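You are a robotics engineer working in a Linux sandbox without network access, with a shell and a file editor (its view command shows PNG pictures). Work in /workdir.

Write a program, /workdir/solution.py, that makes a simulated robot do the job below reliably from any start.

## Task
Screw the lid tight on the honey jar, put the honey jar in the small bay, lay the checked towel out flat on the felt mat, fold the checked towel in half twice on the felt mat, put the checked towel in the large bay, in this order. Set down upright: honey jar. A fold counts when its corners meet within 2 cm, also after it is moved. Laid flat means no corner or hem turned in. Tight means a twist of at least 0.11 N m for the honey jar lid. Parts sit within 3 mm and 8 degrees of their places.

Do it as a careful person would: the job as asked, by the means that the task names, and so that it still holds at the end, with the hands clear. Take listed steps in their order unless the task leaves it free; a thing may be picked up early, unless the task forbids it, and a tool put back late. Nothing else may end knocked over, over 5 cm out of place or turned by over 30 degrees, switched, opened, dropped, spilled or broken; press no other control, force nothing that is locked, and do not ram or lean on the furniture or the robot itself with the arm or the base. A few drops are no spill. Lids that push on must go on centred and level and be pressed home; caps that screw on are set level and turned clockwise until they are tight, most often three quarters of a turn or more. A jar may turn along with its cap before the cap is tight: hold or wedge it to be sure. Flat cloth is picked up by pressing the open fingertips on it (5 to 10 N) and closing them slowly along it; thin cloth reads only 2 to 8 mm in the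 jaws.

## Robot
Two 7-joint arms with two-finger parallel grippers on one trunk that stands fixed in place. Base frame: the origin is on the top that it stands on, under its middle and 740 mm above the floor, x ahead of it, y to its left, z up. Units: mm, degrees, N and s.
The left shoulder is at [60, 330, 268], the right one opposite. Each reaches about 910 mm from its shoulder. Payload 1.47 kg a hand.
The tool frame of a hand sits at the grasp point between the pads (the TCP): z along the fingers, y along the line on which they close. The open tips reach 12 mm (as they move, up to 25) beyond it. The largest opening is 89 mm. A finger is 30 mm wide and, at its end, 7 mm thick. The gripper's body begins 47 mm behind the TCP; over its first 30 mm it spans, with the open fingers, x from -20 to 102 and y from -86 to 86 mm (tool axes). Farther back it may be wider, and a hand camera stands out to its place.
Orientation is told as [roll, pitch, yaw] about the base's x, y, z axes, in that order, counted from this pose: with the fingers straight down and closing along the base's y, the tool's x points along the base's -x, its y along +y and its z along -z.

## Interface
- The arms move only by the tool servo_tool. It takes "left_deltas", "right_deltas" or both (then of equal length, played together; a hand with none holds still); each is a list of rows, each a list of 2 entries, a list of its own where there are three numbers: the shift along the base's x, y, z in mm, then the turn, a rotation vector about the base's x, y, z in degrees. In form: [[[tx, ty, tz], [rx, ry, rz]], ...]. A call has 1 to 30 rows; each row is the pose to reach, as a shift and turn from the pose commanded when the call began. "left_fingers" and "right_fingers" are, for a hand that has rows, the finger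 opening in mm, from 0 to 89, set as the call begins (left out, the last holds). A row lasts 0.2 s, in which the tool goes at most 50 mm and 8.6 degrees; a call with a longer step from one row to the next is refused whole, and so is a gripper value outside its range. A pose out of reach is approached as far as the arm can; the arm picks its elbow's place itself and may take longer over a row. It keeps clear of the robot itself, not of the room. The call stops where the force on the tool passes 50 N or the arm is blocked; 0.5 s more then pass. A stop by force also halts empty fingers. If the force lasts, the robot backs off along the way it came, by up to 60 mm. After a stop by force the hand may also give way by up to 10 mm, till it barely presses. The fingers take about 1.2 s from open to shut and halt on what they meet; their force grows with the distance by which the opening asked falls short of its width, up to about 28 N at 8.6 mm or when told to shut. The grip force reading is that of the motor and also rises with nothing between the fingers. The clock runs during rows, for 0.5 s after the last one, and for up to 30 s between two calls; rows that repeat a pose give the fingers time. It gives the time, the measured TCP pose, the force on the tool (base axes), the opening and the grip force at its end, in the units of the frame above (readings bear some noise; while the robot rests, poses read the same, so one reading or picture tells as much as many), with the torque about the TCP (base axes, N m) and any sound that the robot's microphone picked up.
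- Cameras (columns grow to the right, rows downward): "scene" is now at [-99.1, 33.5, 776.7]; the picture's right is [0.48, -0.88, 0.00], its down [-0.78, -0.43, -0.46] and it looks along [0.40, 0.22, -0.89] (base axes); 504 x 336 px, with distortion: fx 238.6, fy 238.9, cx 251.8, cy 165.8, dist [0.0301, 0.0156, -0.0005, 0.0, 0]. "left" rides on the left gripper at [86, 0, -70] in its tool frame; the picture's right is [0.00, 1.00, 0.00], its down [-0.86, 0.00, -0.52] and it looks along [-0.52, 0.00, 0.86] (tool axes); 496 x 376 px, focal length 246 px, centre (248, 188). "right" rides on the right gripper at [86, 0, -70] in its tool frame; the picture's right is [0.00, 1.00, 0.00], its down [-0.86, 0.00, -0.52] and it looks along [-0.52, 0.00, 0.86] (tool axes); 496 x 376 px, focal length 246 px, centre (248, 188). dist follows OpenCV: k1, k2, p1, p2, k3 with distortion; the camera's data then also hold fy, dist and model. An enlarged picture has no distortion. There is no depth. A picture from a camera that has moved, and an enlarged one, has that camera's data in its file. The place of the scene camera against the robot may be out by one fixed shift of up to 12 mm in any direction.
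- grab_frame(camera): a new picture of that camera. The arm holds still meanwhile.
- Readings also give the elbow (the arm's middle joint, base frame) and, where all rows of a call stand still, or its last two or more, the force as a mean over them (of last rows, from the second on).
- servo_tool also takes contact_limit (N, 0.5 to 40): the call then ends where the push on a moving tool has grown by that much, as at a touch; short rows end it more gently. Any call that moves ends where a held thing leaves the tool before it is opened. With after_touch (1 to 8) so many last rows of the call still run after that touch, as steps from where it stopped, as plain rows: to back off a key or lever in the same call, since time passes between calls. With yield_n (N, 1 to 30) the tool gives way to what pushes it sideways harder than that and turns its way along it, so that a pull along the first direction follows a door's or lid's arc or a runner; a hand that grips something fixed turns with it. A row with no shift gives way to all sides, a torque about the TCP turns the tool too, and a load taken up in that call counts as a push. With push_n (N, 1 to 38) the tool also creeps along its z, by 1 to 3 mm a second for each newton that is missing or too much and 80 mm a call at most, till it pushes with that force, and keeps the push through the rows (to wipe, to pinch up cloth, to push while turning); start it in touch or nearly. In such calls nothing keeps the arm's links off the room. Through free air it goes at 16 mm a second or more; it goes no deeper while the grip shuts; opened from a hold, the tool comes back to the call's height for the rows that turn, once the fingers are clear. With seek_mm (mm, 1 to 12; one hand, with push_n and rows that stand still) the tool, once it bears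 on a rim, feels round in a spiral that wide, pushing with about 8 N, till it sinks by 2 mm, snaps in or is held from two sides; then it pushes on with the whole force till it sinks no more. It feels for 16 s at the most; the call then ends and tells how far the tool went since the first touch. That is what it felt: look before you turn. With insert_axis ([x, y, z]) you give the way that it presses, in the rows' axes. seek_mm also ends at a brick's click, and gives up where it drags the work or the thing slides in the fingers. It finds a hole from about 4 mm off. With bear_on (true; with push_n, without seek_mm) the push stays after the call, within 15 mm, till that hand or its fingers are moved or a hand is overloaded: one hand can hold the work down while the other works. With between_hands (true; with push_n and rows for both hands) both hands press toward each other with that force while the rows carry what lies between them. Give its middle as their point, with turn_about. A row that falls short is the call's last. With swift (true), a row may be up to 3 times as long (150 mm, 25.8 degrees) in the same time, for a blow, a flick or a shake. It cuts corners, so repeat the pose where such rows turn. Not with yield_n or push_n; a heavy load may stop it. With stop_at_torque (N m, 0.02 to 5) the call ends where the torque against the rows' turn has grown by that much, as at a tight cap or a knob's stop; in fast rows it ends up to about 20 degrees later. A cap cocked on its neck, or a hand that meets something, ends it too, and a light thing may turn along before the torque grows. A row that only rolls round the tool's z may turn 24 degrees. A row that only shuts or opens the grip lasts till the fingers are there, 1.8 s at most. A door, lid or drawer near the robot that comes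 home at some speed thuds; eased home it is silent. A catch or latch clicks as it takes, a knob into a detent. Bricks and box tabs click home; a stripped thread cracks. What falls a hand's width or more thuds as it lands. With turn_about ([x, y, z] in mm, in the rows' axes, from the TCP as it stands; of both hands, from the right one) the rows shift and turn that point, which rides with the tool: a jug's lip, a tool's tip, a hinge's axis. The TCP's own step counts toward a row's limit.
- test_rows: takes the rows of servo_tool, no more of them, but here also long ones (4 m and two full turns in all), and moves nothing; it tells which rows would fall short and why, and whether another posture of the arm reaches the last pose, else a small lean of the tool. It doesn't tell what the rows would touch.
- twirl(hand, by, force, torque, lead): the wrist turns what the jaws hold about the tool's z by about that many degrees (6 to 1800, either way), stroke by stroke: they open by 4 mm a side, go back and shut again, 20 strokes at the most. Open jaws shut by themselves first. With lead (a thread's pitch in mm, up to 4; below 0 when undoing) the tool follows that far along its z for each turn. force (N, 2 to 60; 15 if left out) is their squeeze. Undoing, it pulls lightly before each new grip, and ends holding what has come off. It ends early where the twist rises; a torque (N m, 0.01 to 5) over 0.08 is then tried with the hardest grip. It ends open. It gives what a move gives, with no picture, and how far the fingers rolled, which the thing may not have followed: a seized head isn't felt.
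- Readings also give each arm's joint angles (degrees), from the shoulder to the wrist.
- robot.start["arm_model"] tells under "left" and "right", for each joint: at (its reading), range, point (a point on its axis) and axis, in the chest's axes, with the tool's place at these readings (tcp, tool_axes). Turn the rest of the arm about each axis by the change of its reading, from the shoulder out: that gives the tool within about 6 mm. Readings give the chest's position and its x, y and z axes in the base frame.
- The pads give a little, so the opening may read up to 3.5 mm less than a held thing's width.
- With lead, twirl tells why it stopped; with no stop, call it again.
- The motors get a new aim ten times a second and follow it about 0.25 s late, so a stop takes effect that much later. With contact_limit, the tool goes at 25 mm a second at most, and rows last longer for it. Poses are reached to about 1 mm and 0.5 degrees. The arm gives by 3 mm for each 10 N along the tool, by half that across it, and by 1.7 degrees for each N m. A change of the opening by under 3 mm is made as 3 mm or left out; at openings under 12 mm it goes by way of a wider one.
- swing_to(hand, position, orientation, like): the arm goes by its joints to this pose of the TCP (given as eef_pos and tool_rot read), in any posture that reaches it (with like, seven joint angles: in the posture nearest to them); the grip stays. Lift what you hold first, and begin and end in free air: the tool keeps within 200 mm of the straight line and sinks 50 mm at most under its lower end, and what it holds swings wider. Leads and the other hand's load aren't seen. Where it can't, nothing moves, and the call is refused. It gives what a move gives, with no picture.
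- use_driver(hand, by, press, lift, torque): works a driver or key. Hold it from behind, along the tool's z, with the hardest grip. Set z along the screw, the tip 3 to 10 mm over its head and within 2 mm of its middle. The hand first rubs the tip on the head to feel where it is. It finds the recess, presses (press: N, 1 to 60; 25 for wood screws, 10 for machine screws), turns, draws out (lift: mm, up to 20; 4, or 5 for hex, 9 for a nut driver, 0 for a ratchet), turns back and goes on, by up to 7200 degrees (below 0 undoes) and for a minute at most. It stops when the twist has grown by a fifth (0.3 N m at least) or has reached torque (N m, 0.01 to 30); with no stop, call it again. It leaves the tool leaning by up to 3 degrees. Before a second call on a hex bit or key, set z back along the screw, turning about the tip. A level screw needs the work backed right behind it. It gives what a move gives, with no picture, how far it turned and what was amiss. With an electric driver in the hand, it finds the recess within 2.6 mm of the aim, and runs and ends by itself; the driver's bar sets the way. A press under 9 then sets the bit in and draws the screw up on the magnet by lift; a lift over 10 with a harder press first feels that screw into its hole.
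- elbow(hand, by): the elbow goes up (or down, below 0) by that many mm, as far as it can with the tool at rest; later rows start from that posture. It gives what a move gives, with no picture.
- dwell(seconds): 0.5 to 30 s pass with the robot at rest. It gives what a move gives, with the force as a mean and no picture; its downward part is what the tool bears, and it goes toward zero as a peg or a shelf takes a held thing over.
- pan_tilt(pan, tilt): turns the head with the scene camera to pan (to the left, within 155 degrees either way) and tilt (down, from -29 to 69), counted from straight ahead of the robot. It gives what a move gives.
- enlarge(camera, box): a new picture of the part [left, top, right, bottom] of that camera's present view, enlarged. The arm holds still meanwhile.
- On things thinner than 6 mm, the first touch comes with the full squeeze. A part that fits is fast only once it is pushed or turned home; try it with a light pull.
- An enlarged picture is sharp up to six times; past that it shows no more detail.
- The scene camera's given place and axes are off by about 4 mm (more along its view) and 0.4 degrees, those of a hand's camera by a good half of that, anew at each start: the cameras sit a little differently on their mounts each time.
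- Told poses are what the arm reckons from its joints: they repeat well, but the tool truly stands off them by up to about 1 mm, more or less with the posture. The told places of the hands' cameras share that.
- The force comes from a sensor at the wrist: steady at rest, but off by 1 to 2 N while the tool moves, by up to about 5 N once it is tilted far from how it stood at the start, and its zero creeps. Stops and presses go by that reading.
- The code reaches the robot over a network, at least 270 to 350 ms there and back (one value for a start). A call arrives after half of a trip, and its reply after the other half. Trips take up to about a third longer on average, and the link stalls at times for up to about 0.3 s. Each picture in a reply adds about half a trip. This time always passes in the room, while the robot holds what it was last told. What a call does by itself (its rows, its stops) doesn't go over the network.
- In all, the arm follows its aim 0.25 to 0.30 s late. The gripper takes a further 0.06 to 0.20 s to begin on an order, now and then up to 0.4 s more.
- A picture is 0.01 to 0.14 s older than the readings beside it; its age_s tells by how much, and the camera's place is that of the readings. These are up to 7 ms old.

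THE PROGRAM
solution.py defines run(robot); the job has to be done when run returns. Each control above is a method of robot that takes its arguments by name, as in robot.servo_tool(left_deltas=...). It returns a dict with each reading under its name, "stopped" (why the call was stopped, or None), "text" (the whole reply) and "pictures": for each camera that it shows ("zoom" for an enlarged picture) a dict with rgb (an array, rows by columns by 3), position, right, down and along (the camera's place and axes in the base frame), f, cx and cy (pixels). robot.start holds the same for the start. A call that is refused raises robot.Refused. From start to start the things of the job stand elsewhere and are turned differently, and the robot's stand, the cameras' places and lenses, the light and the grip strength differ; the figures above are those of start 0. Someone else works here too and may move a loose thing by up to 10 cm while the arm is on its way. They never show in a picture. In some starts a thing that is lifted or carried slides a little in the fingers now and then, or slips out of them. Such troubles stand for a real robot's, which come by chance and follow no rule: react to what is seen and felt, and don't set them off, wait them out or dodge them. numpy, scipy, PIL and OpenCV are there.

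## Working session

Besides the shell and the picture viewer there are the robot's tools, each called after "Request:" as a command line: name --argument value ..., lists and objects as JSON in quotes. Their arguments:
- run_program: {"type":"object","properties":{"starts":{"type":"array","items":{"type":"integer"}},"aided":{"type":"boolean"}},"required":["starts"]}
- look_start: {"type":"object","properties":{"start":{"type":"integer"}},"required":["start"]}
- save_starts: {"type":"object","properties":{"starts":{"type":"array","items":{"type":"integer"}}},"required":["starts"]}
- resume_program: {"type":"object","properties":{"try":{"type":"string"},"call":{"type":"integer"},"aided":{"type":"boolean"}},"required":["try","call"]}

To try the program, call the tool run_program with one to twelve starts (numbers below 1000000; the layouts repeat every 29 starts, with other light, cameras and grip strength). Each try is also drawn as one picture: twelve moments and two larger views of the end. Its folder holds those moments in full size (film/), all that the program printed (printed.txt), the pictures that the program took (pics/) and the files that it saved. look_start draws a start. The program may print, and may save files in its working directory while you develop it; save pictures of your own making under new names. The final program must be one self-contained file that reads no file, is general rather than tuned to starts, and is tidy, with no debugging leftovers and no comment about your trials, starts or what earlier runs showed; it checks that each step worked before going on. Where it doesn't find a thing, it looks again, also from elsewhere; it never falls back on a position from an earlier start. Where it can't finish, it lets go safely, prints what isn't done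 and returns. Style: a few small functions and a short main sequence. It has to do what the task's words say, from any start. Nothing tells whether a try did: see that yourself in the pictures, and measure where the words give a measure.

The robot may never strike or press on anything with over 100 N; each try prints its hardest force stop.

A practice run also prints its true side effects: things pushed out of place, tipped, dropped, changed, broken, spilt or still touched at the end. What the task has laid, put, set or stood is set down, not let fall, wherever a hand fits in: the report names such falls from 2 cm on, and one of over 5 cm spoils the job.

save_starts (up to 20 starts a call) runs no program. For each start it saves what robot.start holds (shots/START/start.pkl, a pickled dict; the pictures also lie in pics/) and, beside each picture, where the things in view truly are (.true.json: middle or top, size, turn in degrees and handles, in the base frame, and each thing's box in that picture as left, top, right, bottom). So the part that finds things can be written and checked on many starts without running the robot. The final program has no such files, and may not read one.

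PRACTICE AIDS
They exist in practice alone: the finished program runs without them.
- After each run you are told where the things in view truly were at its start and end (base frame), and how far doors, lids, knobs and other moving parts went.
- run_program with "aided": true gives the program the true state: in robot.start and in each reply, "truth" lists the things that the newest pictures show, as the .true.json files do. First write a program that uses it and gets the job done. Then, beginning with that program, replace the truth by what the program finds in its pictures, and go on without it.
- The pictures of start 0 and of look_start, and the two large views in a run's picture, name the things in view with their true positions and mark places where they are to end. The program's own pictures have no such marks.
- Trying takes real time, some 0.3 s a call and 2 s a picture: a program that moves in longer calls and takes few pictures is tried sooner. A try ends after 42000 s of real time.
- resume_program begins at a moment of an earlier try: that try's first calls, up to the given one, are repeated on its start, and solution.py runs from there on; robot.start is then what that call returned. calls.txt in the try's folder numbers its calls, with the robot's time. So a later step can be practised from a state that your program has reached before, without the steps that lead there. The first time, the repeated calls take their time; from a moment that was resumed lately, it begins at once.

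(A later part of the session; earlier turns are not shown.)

```bash
cd /workdir; cat src/e_cloth.py src/c_moves.py
```

```text
# ---------------------------------------------------------------- handling cloth

PINCH_OPENING, PINCH_FORCE, PAD_INSET = 44, 7, 12
TIP_MIDDLE = np.array([0, 0, FINGER_REACH])
LANE = 320
VARIANT = {}


def see_towel(rig, table):
    """The outline of the whole towel, seen from high above the mat."""
    park(rig, "right")
    shifts = [(140, -40, 410, 180), (150, -200, 430, 170), (60, 60, 410, 200)]
    finder = lambda picture: find_towel(picture, table, table.mat.at(0, -100), 550)
    return search(rig, "left", "towel", finder, np.add(shifts, [*table.mat.centre, 0, 0]))


def see_tip(rig, hand, table, near, toward):
    """Hover by the towel's furthest point that way until it is seen close to the hand; give the outline there."""
    for _ in range(5):
        spot = near + direction(bearing(hand, near)) * max(30, 290 - radius(hand, near))
        spot = np.maximum(spot * [1, SIDE[hand]], [230, -220]) * [1, SIDE[hand]]
        outline = find_towel(look(rig, hand, spot, 220), table, near, 190)
        tip = near - 110 * unit(toward) if outline is None else tip_of(outline, toward)[0]
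        if np.linalg.norm(tip - near) < 75:
            return outline
        near = tip
    raise Trouble("no corner of the towel was found")


def holding(hand, point, yaw, pinched=None, axis=None):
    """A pose with the finger ends at the point, turned to the yaw as far as the wrist allows."""
    yaw = np.clip(yaw, bearing(hand, point) + 15, bearing(hand, point) + 345)
    return tips_at(reach(hand, np.add(point, [0, 0, FINGER_REACH]), yaw, axis), point[:2], point[2], pinched)


def pinching(hand, xy, closing, about=None):
    """The pose in which both finger ends lie on cloth at this place and close that way."""
    yaw = yaw_along(across(closing), bearing(hand, xy) + 180 if about is None else about)
    return holding(hand, [*xy, MAT_TOP + LAYER], yaw, axis=closing)


def tips(rig, hand):
    pose = rig.pose(hand)
    return pose[:3] + tip_offset(pose, rig.pinched[hand])


def between_tips(rig):
    return (tips(rig, "left") + tips(rig, "right")) / 2


def span_of(rig):
    return np.linalg.norm(tips(rig, "left") - tips(rig, "right"))


def press(rig, hand, low, opening, force):
    """Come down from above with this opening and bear on the cloth."""
    if np.linalg.norm(low[:2] - rig.pose(hand)[:2]) > 200:
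        travel(rig, hand, placed(low, z=CLEAR_HEIGHT))
    rig.go(hand, placed(low, z=low[2] + 75), fingers=opening)
    rig.go(hand, low, step=30)
    rig.grip([hand], opening, rows=3, push_n=force)


def rise(rig, hands, by):
    """Raise the hands, also past the stop that comes when cloth slides out of them."""
    goals = {hand: [rig.pose(hand) + [0, 0, by, 0, 0, 0]] for hand in hands}
    if rig.move(goals, step=25, may_stop=True):
        rig.move(goals, step=25, may_stop=True)


def nip(rig, hand):
    """Close the fingers along the cloth that they bear on; tell whether it then hangs on."""
    rig.grip([hand], 0, rows=2, push_n=PINCH_FORCE)
    rise(rig, [hand], 14)
    rig.pinched[hand] = touching_point(rig.pose(hand))
    if rig.width(hand) < 1.3:
        release(rig, [hand])
    return hand in rig.pinched


def pinch(rig, hand, low, opening=PINCH_OPENING):
    press(rig, hand, low, opening, PINCH_FORCE)
    return nip(rig, hand)


def release(rig, hands, opening=PINCH_OPENING):
    rig.grip(hands, opening, rows=3)
    rise(rig, hands, 45)
    for hand in hands:
        rig.pinched.pop(hand, None)


def slip_off(rig, hands):
    """Open a little and draw the fingers back along themselves, so that the cloth stays as it lies."""
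    rig.grip(hands, 22, rows=3)
    goals = {hand: [rig.pose(hand) - [*(75 * tool_axes(rig.pose(hand))[:, 2]), 0, 0, 0]] for hand in hands}
    if rig.move(goals, step=20, may_stop=True):
        rig.move(goals, step=20, may_stop=True)
    for hand in hands:
        del rig.pinched[hand]


def pinch_tip(rig, hand, table, near, toward, ridge):
    """Take hold of the towel's furthest point that way.

    The fingers close along one of its sides, since cloth that is pushed on the bias
    shears instead of buckling; a narrow tip is taken across.
    """
    for attempt in range(4):
        near, sides = tip_of(see_tip(rig, hand, table, near, toward), toward)
        opening = PINCH_OPENING + 6 * attempt
        closing, other = sorted(sides, key=lambda side: abs(side @ ridge))
        spot = near + closing * (opening / 2 + 9) + across(closing) * np.sign(across(closing) @ other) * PAD_INSET
        if closing @ other > 0.55 and attempt % 2 == 0:
            closing, spot = across(unit(closing + other)), near + 30 * unit(closing + other)
        if pinch(rig, hand, pinching(hand, spot, closing), opening):
            return
    raise Trouble("the towel's corner could not be pinched")


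def check_pinches(rig):
    for hand in rig.pinched:
        if rig.width(hand) < 0.7:
            raise Trouble(f"the towel slipped from the {hand} hand")


def carry(rig, ways, turn=0, **options):
    """Take the finger ends of each hand through its points, turning the hands meanwhile."""
    poses = {}
    for hand, points in ways.items():
        corners = np.array([tips(rig, hand), *points], float)
        shares = np.linspace(0, 1, 3 * len(points) + 1)[1:]
        path = np.stack([np.interp(shares, np.linspace(0, 1, len(corners)), column) for column in corners.T], -1)
        yaw = rig.pose(hand)[5]
        poses[hand] = [holding(hand, point, yaw + turn * share, rig.pinched[hand]) for point, share in zip(path, shares)]
    rig.move(poses, **options)
    check_pinches(rig)


def carry_edge(rig, middles, span, **options):
    """Carry the cloth with the hands side by side, the point between them passing through the middles."""
    turn = 90 - heading(tips(rig, "left") - tips(rig, "right"))
    ways = {hand: [np.add(middle, [0, SIDE[hand] * span / 2, 0]) for middle in middles] for hand in HANDS}
    carry(rig, ways, turn, **options)


def shift_pair(rig, middles, turn=0, **options):
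    """Move both hands as one, the point between their finger ends passing through the middles."""
    shares = np.linspace(0, turn, len(middles) + 1)[1:]
    rig.move({hand: [swivel(rig.pose(hand), between_tips(rig), middle, [0, 0, share]) for middle, share in zip(middles, shares)]
              for hand in HANDS}, **options)
    check_pinches(rig)


def hang_between(rig, middle, most):
    """Lift the cloth with both hands and draw them apart until it is taut; tell how far apart they got."""
    carry_edge(rig, [middle], min(span_of(rig), most) - 12)
    more = np.array([0, (most - span_of(rig)) / 2, 0, 0, 0, 0])
    rig.move({hand: [rig.pose(hand) + SIDE[hand] * more] for hand in HANDS}, contact_limit=2.5, may_stop=True)
    check_pinches(rig)
    print("span", span_of(rig))
    return span_of(rig)


def drop_end(rig, hand):
    carry(rig, {hand: [[*tips(rig, hand)[:2], 25]]})
    release(rig, [hand])
# ---------------------------------------------------------------- getting about

CLEAR_HEIGHT = 140


def withdraw(rig, hand):
    """Draw the hand back along its fingers until it is above the things on the table."""
    pose = rig.pose(hand)
    back = -tool_axes(pose)[:, 2]
    if pose[2] < CLEAR_HEIGHT - 10:
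        rig.go(hand, pose + np.append(back * (CLEAR_HEIGHT - pose[2]) / max(back[2], 0.7), [0, 0, 0]))


def travel(rig, hand, pose):
    """Bring the empty hand, wide open, to a pose above the table."""
    withdraw(rig, hand)
    gap = pose - rig.pose(hand)
    if np.linalg.norm(gap[:3]) < 200 and np.linalg.norm(gap[3:]) < 50:
        rig.go(hand, pose, fingers=OPEN)
        return
    rig.swing(hand, pose)
    if rig.width(hand) < OPEN - 2:
        rig.grip([hand], OPEN)


def park(rig, hand):
    point = [340, 580 * SIDE[hand], 250]
    if np.linalg.norm(rig.pose(hand)[:3] - point) > 20:
        travel(rig, hand, reach(hand, point, bearing(hand, point) + 180))


def look(rig, hand, xy, z, yaw=None):
    travel(rig, hand, reach(hand, [*xy[:2], z], bearing(hand, xy) + 180 if yaw is None else yaw))
    return rig.picture(hand)


def search(rig, hand, name, finder, viewpoints):
    """Look from one viewpoint after another until the finder sees the thing."""
    for x, y, z, yaw in viewpoints:
        found = finder(look(rig, hand, (x, y), z, yaw))
        if found is not None:
            return found
    raise Trouble(f"the {name} was not found")


def lower(rig, hand, pose, force):
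    """Go gently to the pose or to the first touch, and tell the height reached."""
    rig.go(hand, pose, contact_limit=force, may_stop=True)
    return rig.pose(hand)[2]


def survey(rig):
    """Find the mat and the tray."""
    park(rig, "right")
    mat = search(rig, "left", "felt mat", find_mat,
                 [(440, 160, 430, 180), (400, 60, 430, 180), (460, 260, 430, 180), (330, 0, 430, 130)])
    return Table(mat, locate_tray(rig, mat.at(10, 425)))


def locate_tray(rig, near):
    shifts = [(120, 0, 400, 180), (160, -60, 430, 180), (60, 60, 400, 230), (100, -150, 430, 150)]
    return search(rig, "left", "tray", find_tray, np.add(shifts, [*near, 0, 0]))
```

```bash
cd /workdir; cat src/b_vision.py src/f_towel.py
```

```text
# ---------------------------------------------------------------- seeing

def colour_cast(rgb):
    """How much too warm the picture is, judged by its coolest parts: the table and the mat."""
    pixels = cv2.blur(np.float32(rgb), (5, 5))[::3, ::3]
    pixels = pixels[pixels[..., 1] > 60] + 8
    return np.percentile(np.log(pixels[:, 0] / pixels[:, 1]), 10) + 0.22 if len(pixels) else 0.0


def camera_shift(picture):
    """How far a hand's camera sits off its told place, in its own axes, judged by the open fingers."""
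    corner, size, play, zoom, depth = np.array([100, 221]), np.array([63, 46]), 16, 4, 112
    shape = np.zeros(size[::-1] * zoom, np.float32)
    cv2.fillPoly(shape, [np.int32((FINGER_END_IN_VIEW - corner) * zoom)], -1)
    light = np.log(np.minimum(np.float32(picture["rgb"]).max(-1), 100) + 10)
    (left, top), (right, bottom) = corner - play, corner + size + play
    due = FINGER_END_IN_VIEW[1:3].mean(0) - [picture["cx"], picture["cy"]]
    seen = []
    for side in (light, light[:, ::-1]):
        match = cv2.matchTemplate(cv2.resize(side[top:bottom, left:right], None, fx=zoom, fy=zoom), shape, cv2.TM_CCOEFF_NORMED)
        seen.append(due + np.array(cv2.minMaxLoc(match)[3]) / zoom - play)
    middle = np.array([seen[0][0] - seen[1][0], seen[0][1] + seen[1][1], 2 * picture["f"]]) / (seen[0][0] + seen[1][0])
    return (np.array([0, due[1], picture["f"]]) - due[0] * middle) * depth / picture["f"]


class View:
    """A picture redrawn as a map of one level: rows along x, columns along y."""

    def __init__(self, picture, centre, half, z, step=1.0):
        self.step, self.origin = step, np.asarray(centre[:2], float) - half
        self.z, self.camera = z, np.asarray(picture["position"])
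        rows, columns = np.mgrid[:int(2 * half / step), :int(2 * half / step)]
        self.xy = self.origin + step * np.stack([rows, columns], -1)
        ray = np.dstack([self.xy, np.full(rows.shape, z)]) - picture["position"]
        depth = np.maximum(ray @ picture["along"], 1)
        u = np.float32(ray @ picture["right"] / depth * picture["f"] + picture["cx"] - 0.5)
        v = np.float32(ray @ picture["down"] / depth * picture["f"] + picture["cy"] - 0.5)
        clear = np.full(picture["rgb"].shape[:2], 255, np.uint8)
        for finger in picture["fingers"]:
            cv2.fillPoly(clear, [finger], 0)
        self.seen = cv2.remap(clear, u, v, cv2.INTER_LINEAR) == 255
        self.rgb = cv2.remap(np.float32(picture["rgb"]), u, v, cv2.INTER_LINEAR, borderMode=cv2.BORDER_REPLICATE)
        logs = np.log(cv2.GaussianBlur(self.rgb, (0, 0), 1.0 / step) + 8)
        cast = colour_cast(picture["rgb"])
        self.red = logs[..., 0] - logs[..., 1] - cast
        self.blue = logs[..., 2] - logs[..., 1] + 0.6 * cast

    def outline(self, mask):
        """The points round the largest patch of the mask, or None."""
        contours, _ = cv2.findContours(np.uint8(mask), cv2.RETR_EXTERNAL, cv2.CHAIN_APPROX_NONE)
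        if not contours:
            return None
        return self.origin + self.step * max(contours, key=cv2.contourArea)[:, 0, ::-1]

    def opened(self, mask, size):
        """The mask without what is narrower than the size."""
        brush = np.ones((round(size / self.step) | 1,) * 2, np.uint8)
        return cv2.morphologyEx(np.uint8(mask), cv2.MORPH_OPEN, brush) > 0

    def within(self, polygon):
        mask = np.zeros(self.seen.shape, np.uint8)
        cv2.fillConvexPoly(mask, np.int32(np.round((polygon - self.origin) / self.step))[:, ::-1], 1)
        return mask > 0

    def sight(self, height):
        """Where the camera's lines of sight to the map pass that height."""
        return self.xy + (self.camera[:2] - self.xy) * (height - self.z) / (self.camera[2] - self.z)

    def behind(self, columns):
        """What is seen through upright columns, each given by its middle, radius, bottom and top."""
        mask = np.zeros(self.seen.shape, bool)
        for centre, size, bottom, top in columns:
            low, high = self.sight(bottom), self.sight(min(top, self.camera[2] - 1))
            share = ((centre - low) * (high - low)).sum(-1) / np.maximum(((high - low) ** 2).sum(-1), 1e-6)
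            mask |= np.linalg.norm(low + np.clip(share, 0, 1)[..., None] * (high - low) - centre, axis=-1) < size
        return mask

    def mean_round(self, layer, size):
        brush = cv2.getStructuringElement(cv2.MORPH_ELLIPSE, (round(size / self.step) | 1,) * 2)
        return cv2.filter2D(np.float32(layer), -1, brush / brush.sum())


class Box:
    """A rectangle on the table, its first axis pointing away from the robot, its second to the left."""

    def __init__(self, points):
        corners = cv2.boxPoints(cv2.minAreaRect(np.float32(points))).astype(float)
        ahead = max(np.roll(corners, 1, 0) - corners, key=lambda side: unit(side)[0])
        self.axes = np.array([unit(ahead), direction(heading(ahead) + 90)])
        self.centre = corners.mean(0)
        self.size = np.ptp(corners @ self.axes.T, axis=0)

    def at(self, ahead, left):
        return self.centre + np.array([ahead, left]) @ self.axes

    def corners(self):
        return [self.at(*self.size / 2 * [ahead, left]) for ahead in (1, -1) for left in (1, -1)]

    def local(self, points):
        return (np.asarray(points)[..., :2] - self.centre) @ self.axes.T

    def measures(self, size, slack):
        return np.abs(np.sort(self.size) - np.sort(size)).max() < slack


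class Table:
    """Where the mat and the tray are, and how far ahead the table ends."""

    def __init__(self, mat, tray):
        self.mat, self.tray = mat, tray
        self.edge = mat.at(MAT_SIZE[0] / 2 + 30, 0)[0]


def lid_match(picture, near, half, z):
    """How well a gold circle of the lid's size shows at this height, and the middle of its top."""
    view = View(picture, near, half + 35, z, 0.5 if half < 150 else 1.0)
    smooth = cv2.GaussianBlur(view.rgb, (0, 0), 0.6 / view.step)
    dx, dy = np.gradient(smooth, view.step, axis=(0, 1))
    edge = ((dx + 1j * dy) ** 2).sum(-1) / ((dx**2 + dy**2).sum(-1) + 60)
    span = np.arange(-30, 30.1, view.step)
    spoke = span[:, None] + 1j * span
    ring = np.exp(-0.5 * ((np.abs(spoke) - LID_WIDTH / 2) / 0.6) ** 2)
    ring = ring / ring.sum() * np.exp(2j * np.angle(spoke))
    roundness = cv2.filter2D(edge.real, -1, ring.real) + cv2.filter2D(edge.imag, -1, ring.imag)
    roundness *= view.mean_round((view.red > -0.1) & (view.red < 0.3), 40) > 0.75
    best = np.unravel_index(roundness.argmax(), roundness.shape)
    return roundness[best], np.append(view.xy[best], z)


def find_lid(picture, near, half, levels=(LID_HEIGHT, LID_ON_JAR)):
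    """The middle of the lid's top, at the level where it shows best, or None."""
    score, top = max((lid_match(picture, near, half, z) for z in levels), key=lambda match: match[0] - match[1][2] / 900)
    return top if score > 0.62 else None


def find_jar(picture, near, half, lid=None):
    """Roughly the middle of the standing jar, open or closed, or None. A lid elsewhere is left out."""
    filled, crowded = [], []
    for z in (6, 22, 38, 54):
        view = View(picture, near, half + 60, z, 1.0 if half < 150 else 2.0)
        warm = np.clip((view.red + 0.17) / 0.16, 0, 1) * (view.seen & ~view.behind(PEDESTALS + lid_column(lid)))
        filled.append(view.mean_round(warm * table_area(view), 48))
        crowded.append(view.mean_round(np.maximum(warm, ~view.seen), 110))
    score = np.min(filled, 0) * (np.mean(crowded, 0) < 0.55)
    best = np.unravel_index(score.argmax(), score.shape)
    summit = (score > score[best] - 0.08) & (np.linalg.norm(view.xy - view.xy[best], axis=-1) < 25)
    return view.xy[summit].mean(0) if score[best] > 0.6 else None


def lid_column(top):
    return [] if top is None else [(top[:2], LID_WIDTH / 2 + 7, top[2] - LID_HEIGHT - 4, top[2] + 4)]


def table_area(view, known=()):
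    """Where the table and the mat lie, with all that is on them. Points known to be on the table count in."""
    bare = view.opened(view.seen & (view.red < -0.08) & (view.rgb[..., 1] > 50), 12)
    _, labels, stats, _ = cv2.connectedComponentsWithStats(np.uint8(bare))
    wide = bare & (stats[labels, cv2.CC_STAT_AREA] * view.step**2 > 4000)
    points = np.float32(np.vstack([view.xy[wide], *known]))
    return view.within(cv2.convexHull(points)[:, 0]) if len(points) else wide


def find_mat(picture):
    view = View(picture, picture["position"], 750, MAT_TOP, 1.5)
    outline = view.outline(view.opened(view.seen & (view.red < -0.08) & (view.blue < -0.07), 10))
    mat = None if outline is None else Box(outline)
    return mat if mat and mat.measures(MAT_SIZE, 25) else None


def find_tray(picture):
    """The tray's rim, with its first axis pointing to the end that has the small bay."""
    view = View(picture, picture["position"], 500, TRAY_HEIGHT)
    outline = view.outline(view.opened(view.seen & table_area(view) & (view.red > 0) & (view.blue < -0.2), 9))
    tray = None if outline is None else Box(outline)
    if not tray or not tray.measures(TRAY_SIZE, 14):
        return None
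    if tray.size[1] > tray.size[0]:
        tray.axes = np.array([tray.axes[1], -tray.axes[0]])
    along, across = np.moveaxis(tray.local(view.xy), -1, 0)
    ridges = np.abs(np.dstack(np.gradient(cv2.GaussianBlur(view.rgb[..., 1], (0, 0), 2))) @ tray.axes[0])
    ends = [ridges[(np.abs(along - end * TRAY_DIVIDER) < 20) & (np.abs(across) < 80)].mean() for end in (1, -1)]
    tray.axes *= np.sign(ends[0] - ends[1])
    return tray


def find_towel(picture, table, near, half, z=MAT_TOP):
    """The towel's outline on the table, or None."""
    view = View(picture, near, half, z, 1.0 if half < 250 else 1.5)
    cloth = view.seen & table_area(view, table.mat.corners()) & (view.red > -0.06) & ~view.behind(PEDESTALS)
    for height in (0, TRAY_HEIGHT / 2, TRAY_HEIGHT):
        cloth &= (np.abs(table.tray.local(view.sight(height))) > np.array(TRAY_SIZE) / 2 + 10).any(-1)
    _, labels = cv2.connectedComponents(np.uint8(view.opened(cloth, 3)))
    striped = np.bincount(labels[cloth & (view.red > 0.3)], minlength=labels.max() + 1) * view.step**2 > 150
    return view.outline(striped[labels] & (labels > 0))


def sides_from(outline, toward, start, end):
    """The outline's furthest point that way, and its stretches between these distances from it."""
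    ring = np.roll(outline, -np.argmax(outline @ toward), axis=0)
    sides = []
    for way in (ring, ring[::-1]):
        gone = np.maximum.accumulate(np.linalg.norm(way - ring[0], axis=1))
        sides.append(way[(gone >= min(start, gone[-1] / 2)) & (gone <= end)])
    return ring[0], sides


def tip_of(outline, toward):
    """The outline's furthest point that way, and the directions of the two sides that leave it."""
    tip, sides = sides_from(outline, toward, 20, 60)
    return tip, [unit(side[-1] - tip) for side in sides]


def corner_of(outline, toward):
    """Where the two sides at the outline's furthest point that way meet, and how much cloth is missing there."""
    tip, sides = sides_from(outline, toward, 50, 110)
    normals = np.array([across(unit(side[-1] - side[0])) for side in sides])
    if abs(np.linalg.det(normals)) < 0.7:
        return tip, 100.0
    corner = np.linalg.solve(normals, [normal @ side.mean(0) for normal, side in zip(normals, sides)])
    return corner, np.linalg.norm(outline - corner, axis=1).min()


def upper_flap(picture, outline):
    """Of the two flaps of a towel laid down by its diagonal: the hand on the upper one's side, and its tip."""
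    flaps = {hand: tip_of(outline, np.array([1, 0.5 * SIDE[hand]])) for hand in HANDS}
    left, right = flaps["left"][0], flaps["right"][0]
    shorter, longer = sorted((left, right), key=lambda tip: tip[0])
    between = outline[(outline[:, 1] < left[1]) & (outline[:, 1] > right[1]) & (outline[:, 0] > shorter[0] - 120)]
    notch = between[between[:, 0].argmin()] if len(between) else shorter
    if left[1] - right[1] < 80 or longer[0] - shorter[0] > 70 or shorter[0] - notch[0] < 15:
        return ("left" if longer[1] > 0 else "right"), longer
    slope = np.dstack(np.gradient(View(picture, notch - [48, 0], 32, MAT_TOP).red))
    strength = np.linalg.norm(slope, axis=-1) + 1e-9
    # Where the flaps overlap, the stripes run along the hems of the upper one.
    agreement = lambda hand: sum((strength**2 * np.exp(-(slope @ side / strength / 0.2) ** 2)).sum() for side in flaps[hand][1])
    hand = max(HANDS, key=agreement)
    return hand, flaps[hand][0]


def cloth_ahead(picture, point, outward, lines):
    """How far the cloth seems to reach out beyond the point, at its level, along lines that far aside."""
    view = View(picture, point, 45, point[2], 0.5)
    cloth = view.opened((view.red > -0.05) & (view.rgb[..., 0] > 55), 2)
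    ahead, aside = ((view.xy - point[:2]) @ axis for axis in (outward, across(outward)))
    return min(ahead[cloth & (np.abs(aside - line) < 3)].max(initial=-45) for line in lines)


def area(outline):
    return cv2.contourArea(np.float32(outline))
# ---------------------------------------------------------------- spreading the towel

DIAGONAL_SPAN, LONG_EDGE_SPAN, SLIDE_FORCE = 455, 350, 9


def towel_place(table):
    """The middle of the flat towel's near edge: far out and to the right, clear of the left arm's foot."""
    ahead, left = table.mat.at(MAT_SIZE[0] / 2 - TOWEL_SIZE[0] - 10, (TOWEL_SIZE[1] - MAT_SIZE[1]) / 2 + 10)
    return np.array([max(ahead, 108), left])


def take_heap(rig, table):
    """Pinch the towel where it juts out most, or on its top if it is in layers there, and tell with which hand."""
    outline = see_towel(rig, table)
    middle, box = outline.mean(0), Box(outline)
    hand = "left" if middle[1] > -60 else "right"
    park(rig, OTHER[hand])
    handy = np.array([radius(hand, point) > 250 and point[0] < table.edge - 15 for point in outline])
    point = outline[np.argmax(np.linalg.norm(outline - middle, axis=1) * handy)]
    if area(outline) < 0.85 * box.size.prod():
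        pinch_tip(rig, hand, table, point, unit(point - middle), across(direction(bearing(hand, point))))
        if rig.width(hand) < 5:
            return hand
        release(rig, [hand])
    low = pinching(hand, 0.55 * point + 0.45 * middle, box.axes[1])
    if not pinch(rig, hand, placed(low, z=low[2] + 8), 60):
        raise Trouble("the towel could not be pinched")
    return hand


def take_tail(rig, hand, table):
    """Let the towel hang from one hand, draw it out along the table, and pinch its tail with the other."""
    side, top = SIDE[hand], np.array([LANE, -150 * SIDE[hand], 560])
    turn = bearing(hand, top) + 180 + 45 * side - rig.pose(hand)[5]
    carry(rig, {hand: [[LANE, tips(rig, hand)[1] * 0.5, 330], top]}, turn, rest=4)
    carry(rig, {hand: [[LANE, 230 * side, 270], [LANE, 490 * side, 150]]})
    pinch_tip(rig, OTHER[hand], table, np.array([LANE, 70.0 * side]), -side * LEFTWARD, LEFTWARD)


def leave_to(rig, hand):
    """Let the towel that both hands hold hang from this one alone."""
    if tips(rig, hand)[2] < 100:
        x, y, _ = between_tips(rig)
        carry_edge(rig, [[(x + LANE + 40) / 2, y / 2, 200], [LANE + 40, 0, 320]], max(span_of(rig) - 12, 200))
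    release(rig, [OTHER[hand]])
    park(rig, OTHER[hand])


def hold_diagonal(rig, table, hand):
    """End with two opposite corners in the hands: the tail of a freely hanging cloth is a corner."""
    for _ in range(4):
        take_tail(rig, hand, table)
        if span_of(rig) > 330 and hang_between(rig, [LANE + 40, 0, 320], DIAGONAL_SPAN + 15) > DIAGONAL_SPAN:
            return
        hand = OTHER[hand]
        leave_to(rig, hand)
    raise Trouble("the towel did not come untangled")


def hold_long_edge(rig, table):
    """Lay the towel down by its diagonal, so that both other corners show; tell which hand swapped to the upper one."""
    span, line = span_of(rig), table.edge - 250
    carry_edge(rig, [[line + 300, 0, 320], [line + 300, 0, 130]], span)
    carry_edge(rig, [[line + 60, 0, 70], [line - 20, 0, 40]], span, step=30)
    picture = rig.overview()
    outline = find_towel(picture, table, (line + 150, 0), 180)
    if outline is None:
        raise Trouble("the towel's flaps were not seen")
    hand, tip = upper_flap(picture, outline)
    drop_end(rig, hand)
    pinch_tip(rig, hand, table, tip, np.array([1, 0.4 * SIDE[hand]]), unit(tip - tips(rig, OTHER[hand])[:2]))
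    return hand


def lay_outward(rig, table):
    """Draw the towel out over the table until the held edge hangs over the far side; let go if it has unfolded."""
    y = towel_place(table)[1]
    span = hang_between(rig, [LANE, y, 310], TOWEL_SIZE[1] - 10) - 4
    if span < LONG_EDGE_SPAN:
        return False
    carry_edge(rig, [[215, y, 300]], span, rest=2)
    carry_edge(rig, [[345, y, 180], [table.edge + 45, y, 40]], span, step=30)
    outline = find_towel(rig.overview(), table, (table.edge - 150, y), 200)
    trails = [table.edge - np.min(outline[np.abs(outline[:, 1] - y - aside) < 10, 0], initial=table.edge)
              for aside in (-110, 0, 110)] if outline is not None else [0]
    print("trails", trails)
    if np.mean(trails) < 190 or min(trails) < 140:
        return False
    release(rig, HANDS)
    return True


def see_near_corners(rig, table, ahead):
    """The corners of the towel's near edge, or None unless that edge lies out flat."""
    corners, missing = {}, []
    for hand in HANDS:
        near, toward = [ahead, towel_place(table)[1] + SIDE[hand] * TOWEL_SIZE[1] / 2], SIDE[hand] * LEFTWARD - AHEAD
        corners[hand], gap = corner_of(see_tip(rig, hand, table, np.array(near), toward), toward)
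        missing.append(gap)
    print("near", corners, missing)
    return corners, max(missing) < 8 and abs(np.linalg.norm(corners["left"] - corners["right"]) - TOWEL_SIZE[1] - 8) < 17


def draw_in(rig, table, corners):
    """Press on the near corners and slide the towel in over the table's edge, which combs out the far ones."""
    goals = {}
    for hand in HANDS:
        goal = towel_place(table) + SIDE[hand] * (TOWEL_SIZE[1] / 2 + 3) * LEFTWARD
        goals[hand] = pinching(hand, goal + [30, -SIDE[hand] * 36], LEFTWARD)
        press(rig, hand, goals[hand] + [*(corners[hand] - goal), 0, 0, 0, 0], 30, 6)
    for share in (0, 1 / 4, 1 / 3, 1 / 2, 1):
        ways = {}
        for hand in HANDS:
            pose, spare = rig.pose(hand), rig.read(hand, "force")[2] - SLIDE_FORCE
            ways[hand] = [placed(pose + share * (goals[hand] - pose), z=pose[2] + np.clip(0.2 * spare, -1.5, 1.5))]
        rig.move(ways, step=12)
    rise(rig, HANDS, 45)


def flat_corners(outline):
    """The towel's corners by (far or near, left or right), and whether it lies flat."""
    found = {key: corner_of(outline, np.array(key)) for key in ((1, 1), (1, -1), (-1, -1), (-1, 1))}
    corners, missing = (np.array(column) for column in zip(*found.values()))
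    sides = np.linalg.norm(corners - np.roll(corners, 1, 0), axis=1) - np.tile(TOWEL_SIZE, 2)
    share = area(outline) / np.prod(TOWEL_SIZE)
    print("flat", round(share, 3), sides, missing)
    return dict(zip(found, corners)), share > 1 and missing.max() < 10 and -9 < sides.min() and sides.max() < 28


def spread(rig, table):
    """Lay the towel out flat on the mat, and tell where its corners are."""
    hand = take_heap(rig, table)
    for _ in range(4):
        hold_diagonal(rig, table, hand)
        hand = hold_long_edge(rig, table)
        for relaid in range(4):
            if not lay_outward(rig, table):
                break
            edge, smooth = see_near_corners(rig, table, table.edge - 215)
            ahead = -1
            if smooth:
                draw_in(rig, table, edge)
                corners, flat = flat_corners(see_towel(rig, table))
                if flat:
                    return corners
                edge, ahead = {side: corners[1, SIDE[side]] for side in HANDS}, 1
            for side in HANDS:
                pinch_tip(rig, side, table, edge[side], np.array([0.6 * ahead, SIDE[side]]), LEFTWARD)
        leave_to(rig, hand)
    raise Trouble("the towel does not lie flat")
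```

```bash
cd /workdir; cat tmp/batch.py; cat dev.py; cat tmp/pic.py; cat tmp/sol_exp.py; cat tmp/exp3.py; cat tmp/job.py; ls runs | tail -14
```

```text
import sys,os,traceback,time;sys.path.insert(0,'/workdir');sys.path.insert(0,'/workdir/tmp')
import dev, numpy as np, json
def run(robot):
    cfg=json.load(open('/workdir/tmp/batch.json'))
    M=dev.load();spy=dev.Spy(robot,limit=cfg['minutes']*60);rig=M.Rig(spy)
    M.print=lambda *a:(print(*a) if str(a[0]).startswith(('TROUBLE','DONE')) else None,spy.log('>>>',*a))
    M.VARIANT.update(cfg['variants'].get(os.getcwd().split('start')[-1],{}));M.print('VARIANT',M.VARIANT)
    def attempt(n,step,*a):
        try:return M.keep_trying(rig,n,step,*a)
        except M.Trouble as t:M.print('TROUBLE',t,[f.name for f in traceback.extract_tb(t.__traceback__)][2:])
    try:
        table=M.survey(rig)
        jar=attempt(3,M.close_jar,table)
        if jar is not None:attempt(2,M.stow_jar,table,jar)
        attempt(3,M.fold_and_stow,table)
        M.print('DONE')
    except dev.Late:M.print('TROUBLE late')
"""development harness: builds the program from src/ and logs every call"""
import sys, glob, time, json, numpy as np, cv2, os
np.set_printoptions(precision=1,suppress=True,linewidth=200)
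def build(files=None):
    files=files or sorted(glob.glob('/workdir/src/*.py'))
    return '\n\n'.join(open(f).read().strip('\n')+'\n' for f in files)
def load():
    import types
    src=build();open('built.py','w').write(src)
    m=types.ModuleType('built');exec(compile(src,os.path.abspath('built.py'),'exec'),m.__dict__);return m
class Late(Exception):pass
class Spy:
    def __init__(s,robot,limit=1e9):
        s.limit=limit
        s.r=robot;s.start=robot.start;s.Refused=robot.Refused;s.f=open('log.txt','w');s.n=0;s.t0=time.time();s.truth={};s.last={}
        s.note(robot.start);s.s=dict(robot.start)
    def note(s,o):
        for t in o.get('truth',[]): s.truth[t['name']]=t
    def log(s,*a): print(*a,file=s.f,flush=True)
    def __getattr__(s,name):
        def f(**k):
            s.n+=1
            if time.time()-s.t0>s.limit:raise Late()
            fr=sys._getframe(1);who=[]
            while fr and len(who)<2:
                if fr.f_code.co_name not in('call','move','go','grip','swing','picture','f','<lambda>'):who.append(fr.f_code.co_name)
                fr=fr.f_back
            try:o=getattr(s.r,name)(**k)
            except s.Refused as e:
                s.log(s.n,name,who,'REFUSED',e,{a:b for a,b in k.items() if 'deltas' not in a});raise
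            s.note(o);s.s.update(o)
            hs=[h for h in('left','right') if h+'_deltas' in k or k.get('hand')==h]
            opt=' '.join(f'{a}={b}' for a,b in k.items() if a not in('left_deltas','right_deltas','position','orientation','like','hand'))
            s.log(f"#{s.n} t={s.s.get('time',0):.1f} r={time.time()-s.t0:.0f} {name} {'<'.join(who)} {opt}")
            if name!='test_rows':
              for h in hs:
                g=lambda n:np.array(o[h+'_'+n])
                s.log(f"      {h[0]} {g('eef_pos')} {g('tool_rot').round().astype(int)} F{g('force')} T{o[h+'_ft_torque']} w={o[h+'_gripper_width']}/{o[h+'_grasp_force']} el{g('elbow').round().astype(int)} j7={int(g('joint angles')[6])}")
            for l in o['text'].split('\n'):
                if not l.startswith(('time','left_','right_','chest','head pan','taken','left joints','right joints','stops so')) and 'f, cx' not in l and 'changed by as much' not in l: s.log('      !',l)
            for n,t in s.truth.items():
                if n=='checked towel': d=f"{np.array(t['own_corners']).astype(int).tolist()} open={t['lies_open']} top={t['top_z']:.0f}"
                else: d=f"{np.array(t.get('centre',t.get('top'))).astype(int).tolist()} yaw={t['yaw']:.0f} tilt={t.get('tilt')}"
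                if s.last.get(n)!=d and n!='candle': s.log('      *',n,d)
                s.last[n]=d
            for c,p in o.get('pictures',{}).items():
                os.makedirs('my',exist_ok=True)
                cv2.imwrite(f'my/{s.n:03d}_{c}.png',p['rgb'][...,::-1])
                json.dump({**{a:(b.tolist() if hasattr(b,'tolist') else b) for a,b in p.items() if a!='rgb'},'truth':s.truth,'who':who,'state':{a:b for a,b in s.s.items() if a.startswith(('left_','right_'))}},open(f'my/{s.n:03d}_{c}.json','w'))
            return o
        return f
import json,cv2,numpy as np,sys
sys.path.insert(0,'/workdir')
import dev
M=dev.load()
def pic(f):
    j=json.load(open(f.replace('.png','.json')));p={k:(np.array(v) if isinstance(v,list) else v) for k,v in j.items()}
    p['rgb']=cv2.imread(f)[...,::-1].copy()
    p['fingers']=[] if 'zoom' in f or 'scene' in f else [M.FINGER_IN_VIEW,M.FINGER_IN_VIEW*[-1,1]+[496,0]]
    return p
def box(c,size):return M.Box([np.array(c[:2])+np.array(size)/2*[a,b] for a in(1,-1) for b in(1,-1)])
def table(p):
    c=np.array(p['truth']['felt mat']['top'][:2]);return M.Table(box(c,M.MAT_SIZE),box(c+[10,425],M.TRAY_SIZE))
import glob,os,functools
@functools.lru_cache(None)
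def _shift(d,hand):
    A=[]
    for f in sorted(glob.glob(d+f'/*_{hand}.png')):
        p=pic(f)
        if p['state'][hand+'_gripper_width']>87.5:A.append(M.camera_shift(p))
        if len(A)==3:break
    return np.median(A,0) if A else np.zeros(3)
def cpic(f):
    p=pic(f);hand=f[:-4].split('_')[-1]
    if hand in('left','right') and not p.get('calibrated'):p['position']=p['position']+_shift(os.path.dirname(f),hand)@np.array([p['right'],p['down'],p['along']])
    return p
def find(pattern,who):
    return [f.replace('.json','.png') for f in sorted(glob.glob(pattern)) if who(json.load(open(f)).get('who',['','']))]
import sys,os,traceback,time;sys.path.insert(0,'/workdir');sys.path.insert(0,'/workdir/tmp')
import dev, numpy as np
def run(robot):
    M=dev.load();spy=dev.Spy(robot);rig=M.Rig(spy)
    M.print=lambda *a:(print(*a),spy.log('>>>',*a))
    print(time.strftime('%T'))
    import exp3
    try:exp3.go(M,rig,spy)
    except M.Trouble as t:M.print('TROUBLE',t,[f.name for f in traceback.extract_tb(t.__traceback__)][1:])
    print(time.strftime('%T'))
import numpy as np,json
def go(M,rig,spy):
    Q=json.load(open('/workdir/tmp/queue.json'));job=Q.pop(0);json.dump(Q,open('/workdir/tmp/queue.json','w'));M.print(job.get("v",""))
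    def box(c,size):return M.Box([np.array(c[:2])+np.array(size)/2*[a,b] for a in(1,-1) for b in(1,-1)])
    c=np.array(job.get('mat',[315,160]));table=M.Table(box(c,M.MAT_SIZE),box(c+[10,425],M.TRAY_SIZE))
    M.VARIANT.update(job.get('v',{}))
    def C():return np.array(spy.truth['checked towel']['own_corners'])
    def truth(tag=''):
        t=spy.truth['checked towel'];M.print(tag,str(C().astype(int).tolist()).replace(' ',''),t['lies_open'],t['top_z'],'gap',int(max(np.linalg.norm(a-b) for a in C() for b in C())))
    exec(job['do'],{**vars(M),**locals()})
import json,sys
def q(*jobs): json.dump([j if isinstance(j,dict) else {'do':j} for j in jobs],open('/workdir/tmp/queue.json','w'))
SPADE='''
crease=np.array([387.,220.5]);outward=direction(87.7)
def spade(inset,z,tilt,w=89):
    p=np.array([0,0,0,*(tilt*across(outward)),90+heading(outward)]);A=tool_axes(p);s=np.sign(A[:2,1]@outward)
    p[:3]=np.array([*(crease-inset*outward),z+7*np.sin(np.radians(tilt))])-A@[0,s*w/2,FINGER_REACH-13*(max(w-22,0)/67)**2];return p
zoom=lambda:rig.call('enlarge',camera='left',box=[40,110,330,330])
'''
PROP=SPADE+'''
along=-across(outward)
def prop(inset,z,side=-60,w=70,lean=22):
    p=np.array([0,0,0,*(10*across(outward)+lean*across(-along)),360+heading(along)]);A=tool_axes(p);s=np.sign(A[:2,1]@outward)
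    p[:3]=np.array([*(crease-inset*outward+side*along),z+1.2])-A@[-15*np.sign(A[2,0]),s*w/2,FINGER_REACH-13*(max(w-22,0)/67)**2];return p
'''
LAY='''
rig.pinched['left']=TIP_MIDDLE
def lay(path,y=600):
    for p in path:
        carry(rig,{'left':[[x,y,z] for x,z in p]},step=20);truth(str(p[-1]))
    slip_off(rig, ["left"])
    look(rig, "left", table.tray.at(LARGE_BAY + 80, 0), 240, 180);truth('end')
'''
LIFT=SPADE+'''
along=-across(outward);corner=np.array([305.,224.])
def corner_up(h,inward=10,w=50,ins=15):
    low=leaning(corner+9*along-ins*outward,-along,22,360+heading(along))
    travel(rig,'right',low+[-60,-120,120,0,0,0])
    rig.go('right',low+[-25,0,75,0,0,0],fingers=w)
    print('pinch',pinch(rig,'right',low,w),rig.width('right'))
    home=rig.pose('right')
    rig.go('right',home+[0,-inward,h-14,0,0,0],step=20)
    return home
'''
058_start4
058_start9
059_start24
059_start25
059_start27
059_start28
059_start31
059_start34
059_start35
059_start41
059_start45
059_start51
059_start52
059_start55
```

```bash
cd /workdir; cat tmp/sum.py; python3 tmp/sum.py 059 27 34 41 51 | cut -c1-220
```

```text
# sum.py run [starts] : one line of events per start
import sys,glob,re,json,numpy as np
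run=sys.argv[1];only=sys.argv[2:]
for d in sorted(glob.glob(f'/workdir/runs/{run}_start*'),key=lambda d:int(d.split('start')[-1])):
    s=d.split('start')[-1]
    if only and s not in only:continue
    out=[];n='';C=None
    for l in open(d+'/log.txt'):
        if l.startswith('#'):n=l.split()[0]
        if '* checked towel' in l:C=np.array(json.loads(l.split('checked towel')[1].split(' open')[0]))
        if not l.startswith('>>>'):continue
        l=re.sub(r'np\.float64\(([^)]*)\)',r'\1',l[4:].strip());w=l.split()[0];N=[float(x) for x in re.findall(r'-?\d+\.?\d*',l)]
        D=lambda i,j:int(np.linalg.norm(C[i]-C[j]))
        if w in('VARIANT','side'):continue
        if w=='span':out.append(f'sp{N[0]:.0f}')
        elif w=='flaps':pass
        elif w=='trails':out.append('tr'+'/'.join(f'{x:.0f}' for x in N))
        elif w=='near':out.append(f'{n}near{np.hypot(N[0]-N[2],N[1]-N[3]):.0f}:{N[-2]:.0f},{N[-1]:.0f}')
        elif w=='flat':out.append(f'{n}flat{N[0]:.2f}:'+','.join(f'{x:.0f}' for x in N[1:5])+f':{max(N[5:]):.0f}')
        elif w=='first':out.append(f'{n}FIRST{N[2]:.0f}x{N[3]:.0f}(true {D(1,2)},{D(0,3)})')
        elif w in('second','clamp','laid'):out.append(f'{n}{w.upper()}'+('%.0fx%.0f'%(N[2],N[3]) if w=='second' else ''.join(map(str,N[:1])))+f'(gap {max(D(i,j) for i in range(4) for j in range(4))})')
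        elif w=='beneath':out.append(f'{n}ben{N[0]:.0f}/w{N[1]}/m{N[2]:.0f}')
        else:out.append(f'{n}<{l.replace("fold_and_stow: ","")[:48]}>')
    print(f'== {s}:',' '.join(out))
== 27: sp470 sp442 tr234/236/233 #138near456:1,1 #157flat1.03:5,10,8,2:3 sp435 #184FIRST172x467(true 4,2) #200ben39/w2.8/m-11 #219ben-45/w3.2/m-3 #242SECOND178x269(gap 49) #242<the second fold is not even> sp470 sp428 tr
== 34: sp470 sp412 tr263/256/244 #135near457:1,1 #154flat1.05:12,14,13,8:7 sp438 #181FIRST173x469(true 3,3) #197ben38/w2.3/m-13 #216ben35/w3.2/m-18 #235ben33/w3.2/m-19 #237<the strip's hems could not be pinched> sp435 sp
== 41: sp397 sp470 sp431 tr205/213/216 #148near459:2,4 #167flat1.03:8,14,10,-2:5 sp436 #194FIRST174x465(true 3,4) #210ben12/w4.0/m-13 #233SECOND173x241(gap 21) #255CLAMP3.2(gap 21) #267LAID(gap 23) #267<DONE>
== 51: sp469 sp440 tr227/227/227 #139near455:0,1 #158flat1.04:5,11,9,6:4 sp437 #185FIRST175x467(true 5,3) #201ben34/w2.9/m-8 #220ben1/w4.3/m-7 #243SECOND184x236(gap 33) #265CLAMP3.2(gap 33) #277LAID(gap 40) #277<DONE>
```

```bash
cd /workdir; cat tmp/lg.sh; bash tmp/lg.sh 059 41 194 235 | cut -c1-200; ls runs/059_start41/my | tail -40
```

```text
#!/bin/bash
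# lg.sh run start from to : compact log
awk -v a=$3 -v b=$4 '/^#/{n=substr($1,2)+0} n>=a&&n<=b' /workdir/runs/$1_start$2/log.txt | grep -v "bay\|felt mat\|gift tray\|candle" | sed -E 's/ el\[[^]]*\]//; s/ T\[[^]]*\]//; s/ r=[0-9]+//; s/servo_tool //; s/checked towel //; s/; the commanded.*//; s/_fingers//g; s/, /,/g' | tr -s ' ' | tr '\n' ' ' | sed 's/#/\n#/g'; echo

#194 t=398.0 grab_frame look<search camera=left >>> first [365.9 64.9] [174. 465.] 0.9464265849531073 
#195 t=400.8 travel<look left=89  l [433.2 64.6 230.6] [ 0 0 180] F[-1. 0.1 -0.1] w=88.8/0.0 j7=35 
#196 t=400.8 grab_frame look<see_side camera=left >>> side [array([443.4,294.4]),array([ 443.4,-164.6])] 
#197 t=403.3 press<pinch_hems left=44  l [449.9 65.3 106.4] [ 0 7 -180] F[-1. 0.3 -0.3] w=44.5/0.1 j7=41 
#198 t=404.7 press<pinch_hems   l [450.7 64.8 32.2] [ 0 7 -180] F[-1. 0.4 0.1] w=44.5/0.0 j7=43 
#199 t=406.2 press<pinch_hems push_n=4 left=44  l [451.1 64.6 29.3] [ 0 7 180] F[-2.1 0.7 4.1] w=44.5/0.1 j7=43 
#200 t=407.8 pinch_hems<hold_middle push_n=4  l [433.4 64.7 29.1] [ 0 8 180] F[ 1.3 -0.2 4. ] w=44.5/0.7 j7=46  * [[447,-161,6],[449,290,5],[446,293,4],[444,-158,4]] open=0.5 top=18 
#201 t=408.8 rise<pinch_hems   l [430.9 64.9 40.9] [ 0 7 180] F[-1. 0.2 -0.5] w=44.5/0.1 j7=45  * [[447,-160,5],[449,290,6],[446,293,4],[444,-157,4]] open=0.5 top=22 
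#202 t=408.8 grab_frame pinch_hems<hold_middle camera=left 
#203 t=410.9 press<pinch left=44  l [426.4 65. 106.9] [ 0 -18 -180] F[-1.1 0.3 -0.3] w=44.5/0.0 j7=27  * [[447,-160,6],[449,290,5],[446,293,4],[444,-158,4]] open=0.5 top=14 
#204 t=412.6 press<pinch   l [427.2 65.3 32.1] [ 0 -18 180] F[-0.8 0. -0.2] w=44.5/0.1 j7=25  * [[447,-160,6],[449,290,5],[446,293,4],[444,-158,4]] open=0.5 top=11 
#205 t=414.0 press<pinch push_n=7 left=44  l [426.5 64.6 30.3] [ 0 -18 180] F[-1.6 1.9 9.6] w=44.8/1.0 j7=25  * [[447,-160,6],[449,290,5],[446,293,4],[444,-158,4]] open=0.5 top=12 
#206 t=420.0 nip<pinch push_n=7 left=0  l [427.5 64.4 32.1] [ 0 -18 180] F[-0.8 0.5 7.5] w=6.8/12.2 j7=25  * [[461,-141,5],[463,272,5],[460,275,4],[457,-141,4]] open=0.48 top=25 
#207 t=421.1 rise<nip   l [425.1 64.7 41.4] [ 0 -18 180] F[-0.9 0.3 -0.2] w=4.0/5.1 j7=25  * [[462,-142,5],[464,271,5],[461,274,4],[457,-141,4]] open=0.48 top=34 
#208 t=422.3 rise<pinch_hems   l [424.9 64.9 67.5] [ 0 -18 180] F[-1.2 0. -0.5] w=4.0/4.7 j7=26  * [[463,-138,5],[465,264,5],[463,267,4],[458,-139,4]] open=0.47 top=58 
#209 t=422.3 grab_frame pinch_hems<hold_middle camera=left 
#210 t=424.0 rise<pinch_hems   l [425.3 64.8 40.9] [ 0 -18 180] F[-0.9 0. 0. ] w=4.0/4.5 j7=25  * [[463,-139,5],[465,264,5],[463,268,4],[458,-139,4]] open=0.47 top=33 >>> beneath 11.5 4.0 -13.0 
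#211 t=427.2 swing_to travel<pinch_from_near   r [248.5 -54.4 151.9] [ 0 -17 0] F[ 0.1 0.8 -0.2] w=88.8/0.1 j7=-104 
#212 t=429.2 pinch_from_near<hold_middle right=44  r [283.8 64.8 107.6] [ 0 -17 0] F[-0.2 0.9 -0.3] w=44.0/0.0 j7=-92  * [[463,-139,5],[465,264,5],[463,268,4],[458,-139,4]] open=0.47 top=34 
#213 t=430.2 press<pinch right=44  r [308.9 64.1 107.1] [ 0 -17 0] F[-0.1 0.8 -0.4] w=44.0/0.0 j7=-95  * [[463,-139,5],[465,264,5],[463,268,4],[458,-139,4]] open=0.47 top=33 
#214 t=432.4 press<pinch   r [308.2 65.2 32.6] [ 0 -17 0] F[-0.1 0.7 -0.5] w=44.0/0.0 j7=-83 
#215 t=433.9 press<pinch push_n=7 right=44  r [308.8 65.8 31.5] [ 0 -17 0] F[-3.2 -1.2 8.4] w=44.5/1.5 j7=-83 
#216 t=436.9 nip<pinch push_n=7 right=0  r [310.2 66.4 32.6] [ 0 -17 0] F[ 0.1 -0.4 7.2] w=3.5/27.8 j7=-83  * [[447,-138,5],[444,264,6],[443,266,4],[446,-139,4]] open=0.46 top=35 
#217 t=437.9 rise<nip   r [309.5 64.6 42.2] [ 0 -17 0] F[ 0. 0.8 -0.4] w=3.5/27.8 j7=-84  * [[447,-138,5],[444,263,6],[442,266,4],[446,-139,4]] open=0.46 top=41 
#218 t=440.1 shift_pair<fold_across   l [425.4 64.7 107.4] [ 0 -18 180] F[-0.9 0.1 -0.1] w=4.0/5.1 j7=27  r [309.5 65.5 109.3] [ 0 -17 0] F[ 0. 0.4 -0.4] w=3.5/27.6 j7=-95  * [[446,-115,5],[443,244,6]
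#219 t=441.8 fold_across<fold_and_stow contact_limit=1.5  r [298.7 65.6 109.3] [ 0 -17 0] F[ 0.2 0.9 -0.3] w=3.5/27.4 j7=-94  * [[446,-108,5],[444,238,6],[442,240,4],[445,-110,4]] open=0.4 top=104 
#220 t=444.0 shift_pair<fold_across   l [430.3 64.3 277.2] [ 0 -18 180] F[-1.1 0. -0.2] w=4.0/5.0 j7=30  r [304.2 64.7 279.4] [ 0 -17 0] F[ 0.1 0.8 -0.6] w=3.5/27.8 j7=-109  * [[442,49,45],[444,83,48]
#221 t=446.2 shift_pair<fold_across   l [401.9 -79.8 266.5] [ 0 -18 -180] F[-1.1 0. -0.1] w=4.0/4.1 j7=46  r [275.8 -80.3 268. ] [ 0 -17 0] F[ 0.1 0.7 -0.4] w=3.5/27.9 j7=-120  * [[412,-102,34],[414,-
#222 t=446.2 grab_frame fold_across<fold_and_stow camera=left  * [[413,-99,34],[415,-75,35],[414,-85,27],[412,-87,27]] open=0.05 top=263 
#223 t=450.9 shift_pair<fold_across   l [401.7 155.1 72.3] [ 0 -18 -180] F[-1.4 0.1 0.2] w=4.0/5.3 j7=18  r [275.4 155.2 73.9] [ 0 -17 1] F[ 0.3 0.5 -0.1] w=3.5/28.0 j7=-82  * [[414,-50,5],[420,-5,4],
#224 t=454.1 fold_across<fold_and_stow   l [401.9 219.1 39.9] [ 46 -13 167] F[-1.2 -0.3 -0.1] w=4.0/4.5 j7=-46  r [275. 206.9 46.7] [-16 -17 5] F[ 0.2 0.8 -0.7] w=3.5/27.7 j7=-87  * [[410,-12,6],[417,
#225 t=455.9 slip_off<fold_across left=22 right=22  l [401.9 219.2 39.7] [ 46 -13 167] F[-0.7 0.1 -0.3] w=22.0/0.2 j7=-46  r [274.8 206. 47.3] [-16 -17 5] F[-0.2 0.9 -0.5] w=21.5/0.0 j7=-87  * [[410,-
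#226 t=458.2 slip_off<fold_across   l [424.9 269.5 90.7] [ 46 -13 167] F[-0.8 -0.2 -0.6] w=22.0/0.1 j7=-50  r [256.4 221.2 103.8] [-16 -17 5] F[-0.4 0.7 -0.6] w=21.5/0.0 j7=-88  ! right hand out of re
#227 t=460.6 fold_across<fold_and_stow   r [226.5 72. 153.2] [-16 -17 5] F[-0.4 0.9 -0.7] w=21.5/0.0 j7=-91 
#228 t=463.6 swing_to travel<park   r [ 339.4 -579.7 250.2] [ 0 0 138] F[0. 0.7 0.5] w=21.5/0.0 j7=0 
#229 t=465.6 travel<park right=89  r [ 340.2 -579.7 249.9] [ 0 0 138] F[0.1 0.5 0.5] w=88.5/0.0 j7=0 
#230 t=466.8 withdraw<travel   l [446.5 316.6 138.5] [ 46 -13 167] F[-0.7 0. -0.3] w=22.0/0.1 j7=-48 
#231 t=469.7 swing_to travel<look   l [403.7 68.5 410.3] [ 0 0 180] F[-1.2 0.4 -0.4] w=22.0/0.1 j7=37 
#232 t=471.7 travel<look left=89  l [403.7 68.6 409.9] [ 0 0 180] F[-1.1 0.3 -0.1] w=88.5/0.0 j7=37 
#233 t=471.7 grab_frame look<search camera=left >>> second [332.9 104.9] [173. 240.8] 0.9556545896291082 
#234 t=474.8 swing_to travel<look   l [336.6 205. 169.8] [ 0 0 180] F[-1.1 0.3 -0.1] w=88.5/0.0 j7=24 
#235 t=474.8 grab_frame look<see_side camera=left >>> side [array([252.5,217.2]),array([417.5,217.2])] 
120_zoom.json
120_zoom.png
127_left.json
127_left.png
138_zoom.json
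138_zoom.png
144_left.json
144_left.png
148_right.json
148_right.png
167_left.json
167_left.png
169_left.json
169_left.png
176_right.json
176_right.png
194_left.json
194_left.png
196_left.json
196_left.png
202_left.json
202_left.png
209_left.json
209_left.png
222_left.json
222_left.png
233_left.json
233_left.png
235_left.json
235_left.png
246_left.json
246_left.png
255_left.json
255_left.png
259_left.json
259_left.png
261_left.json
261_left.png
267_left.json
267_left.png
```

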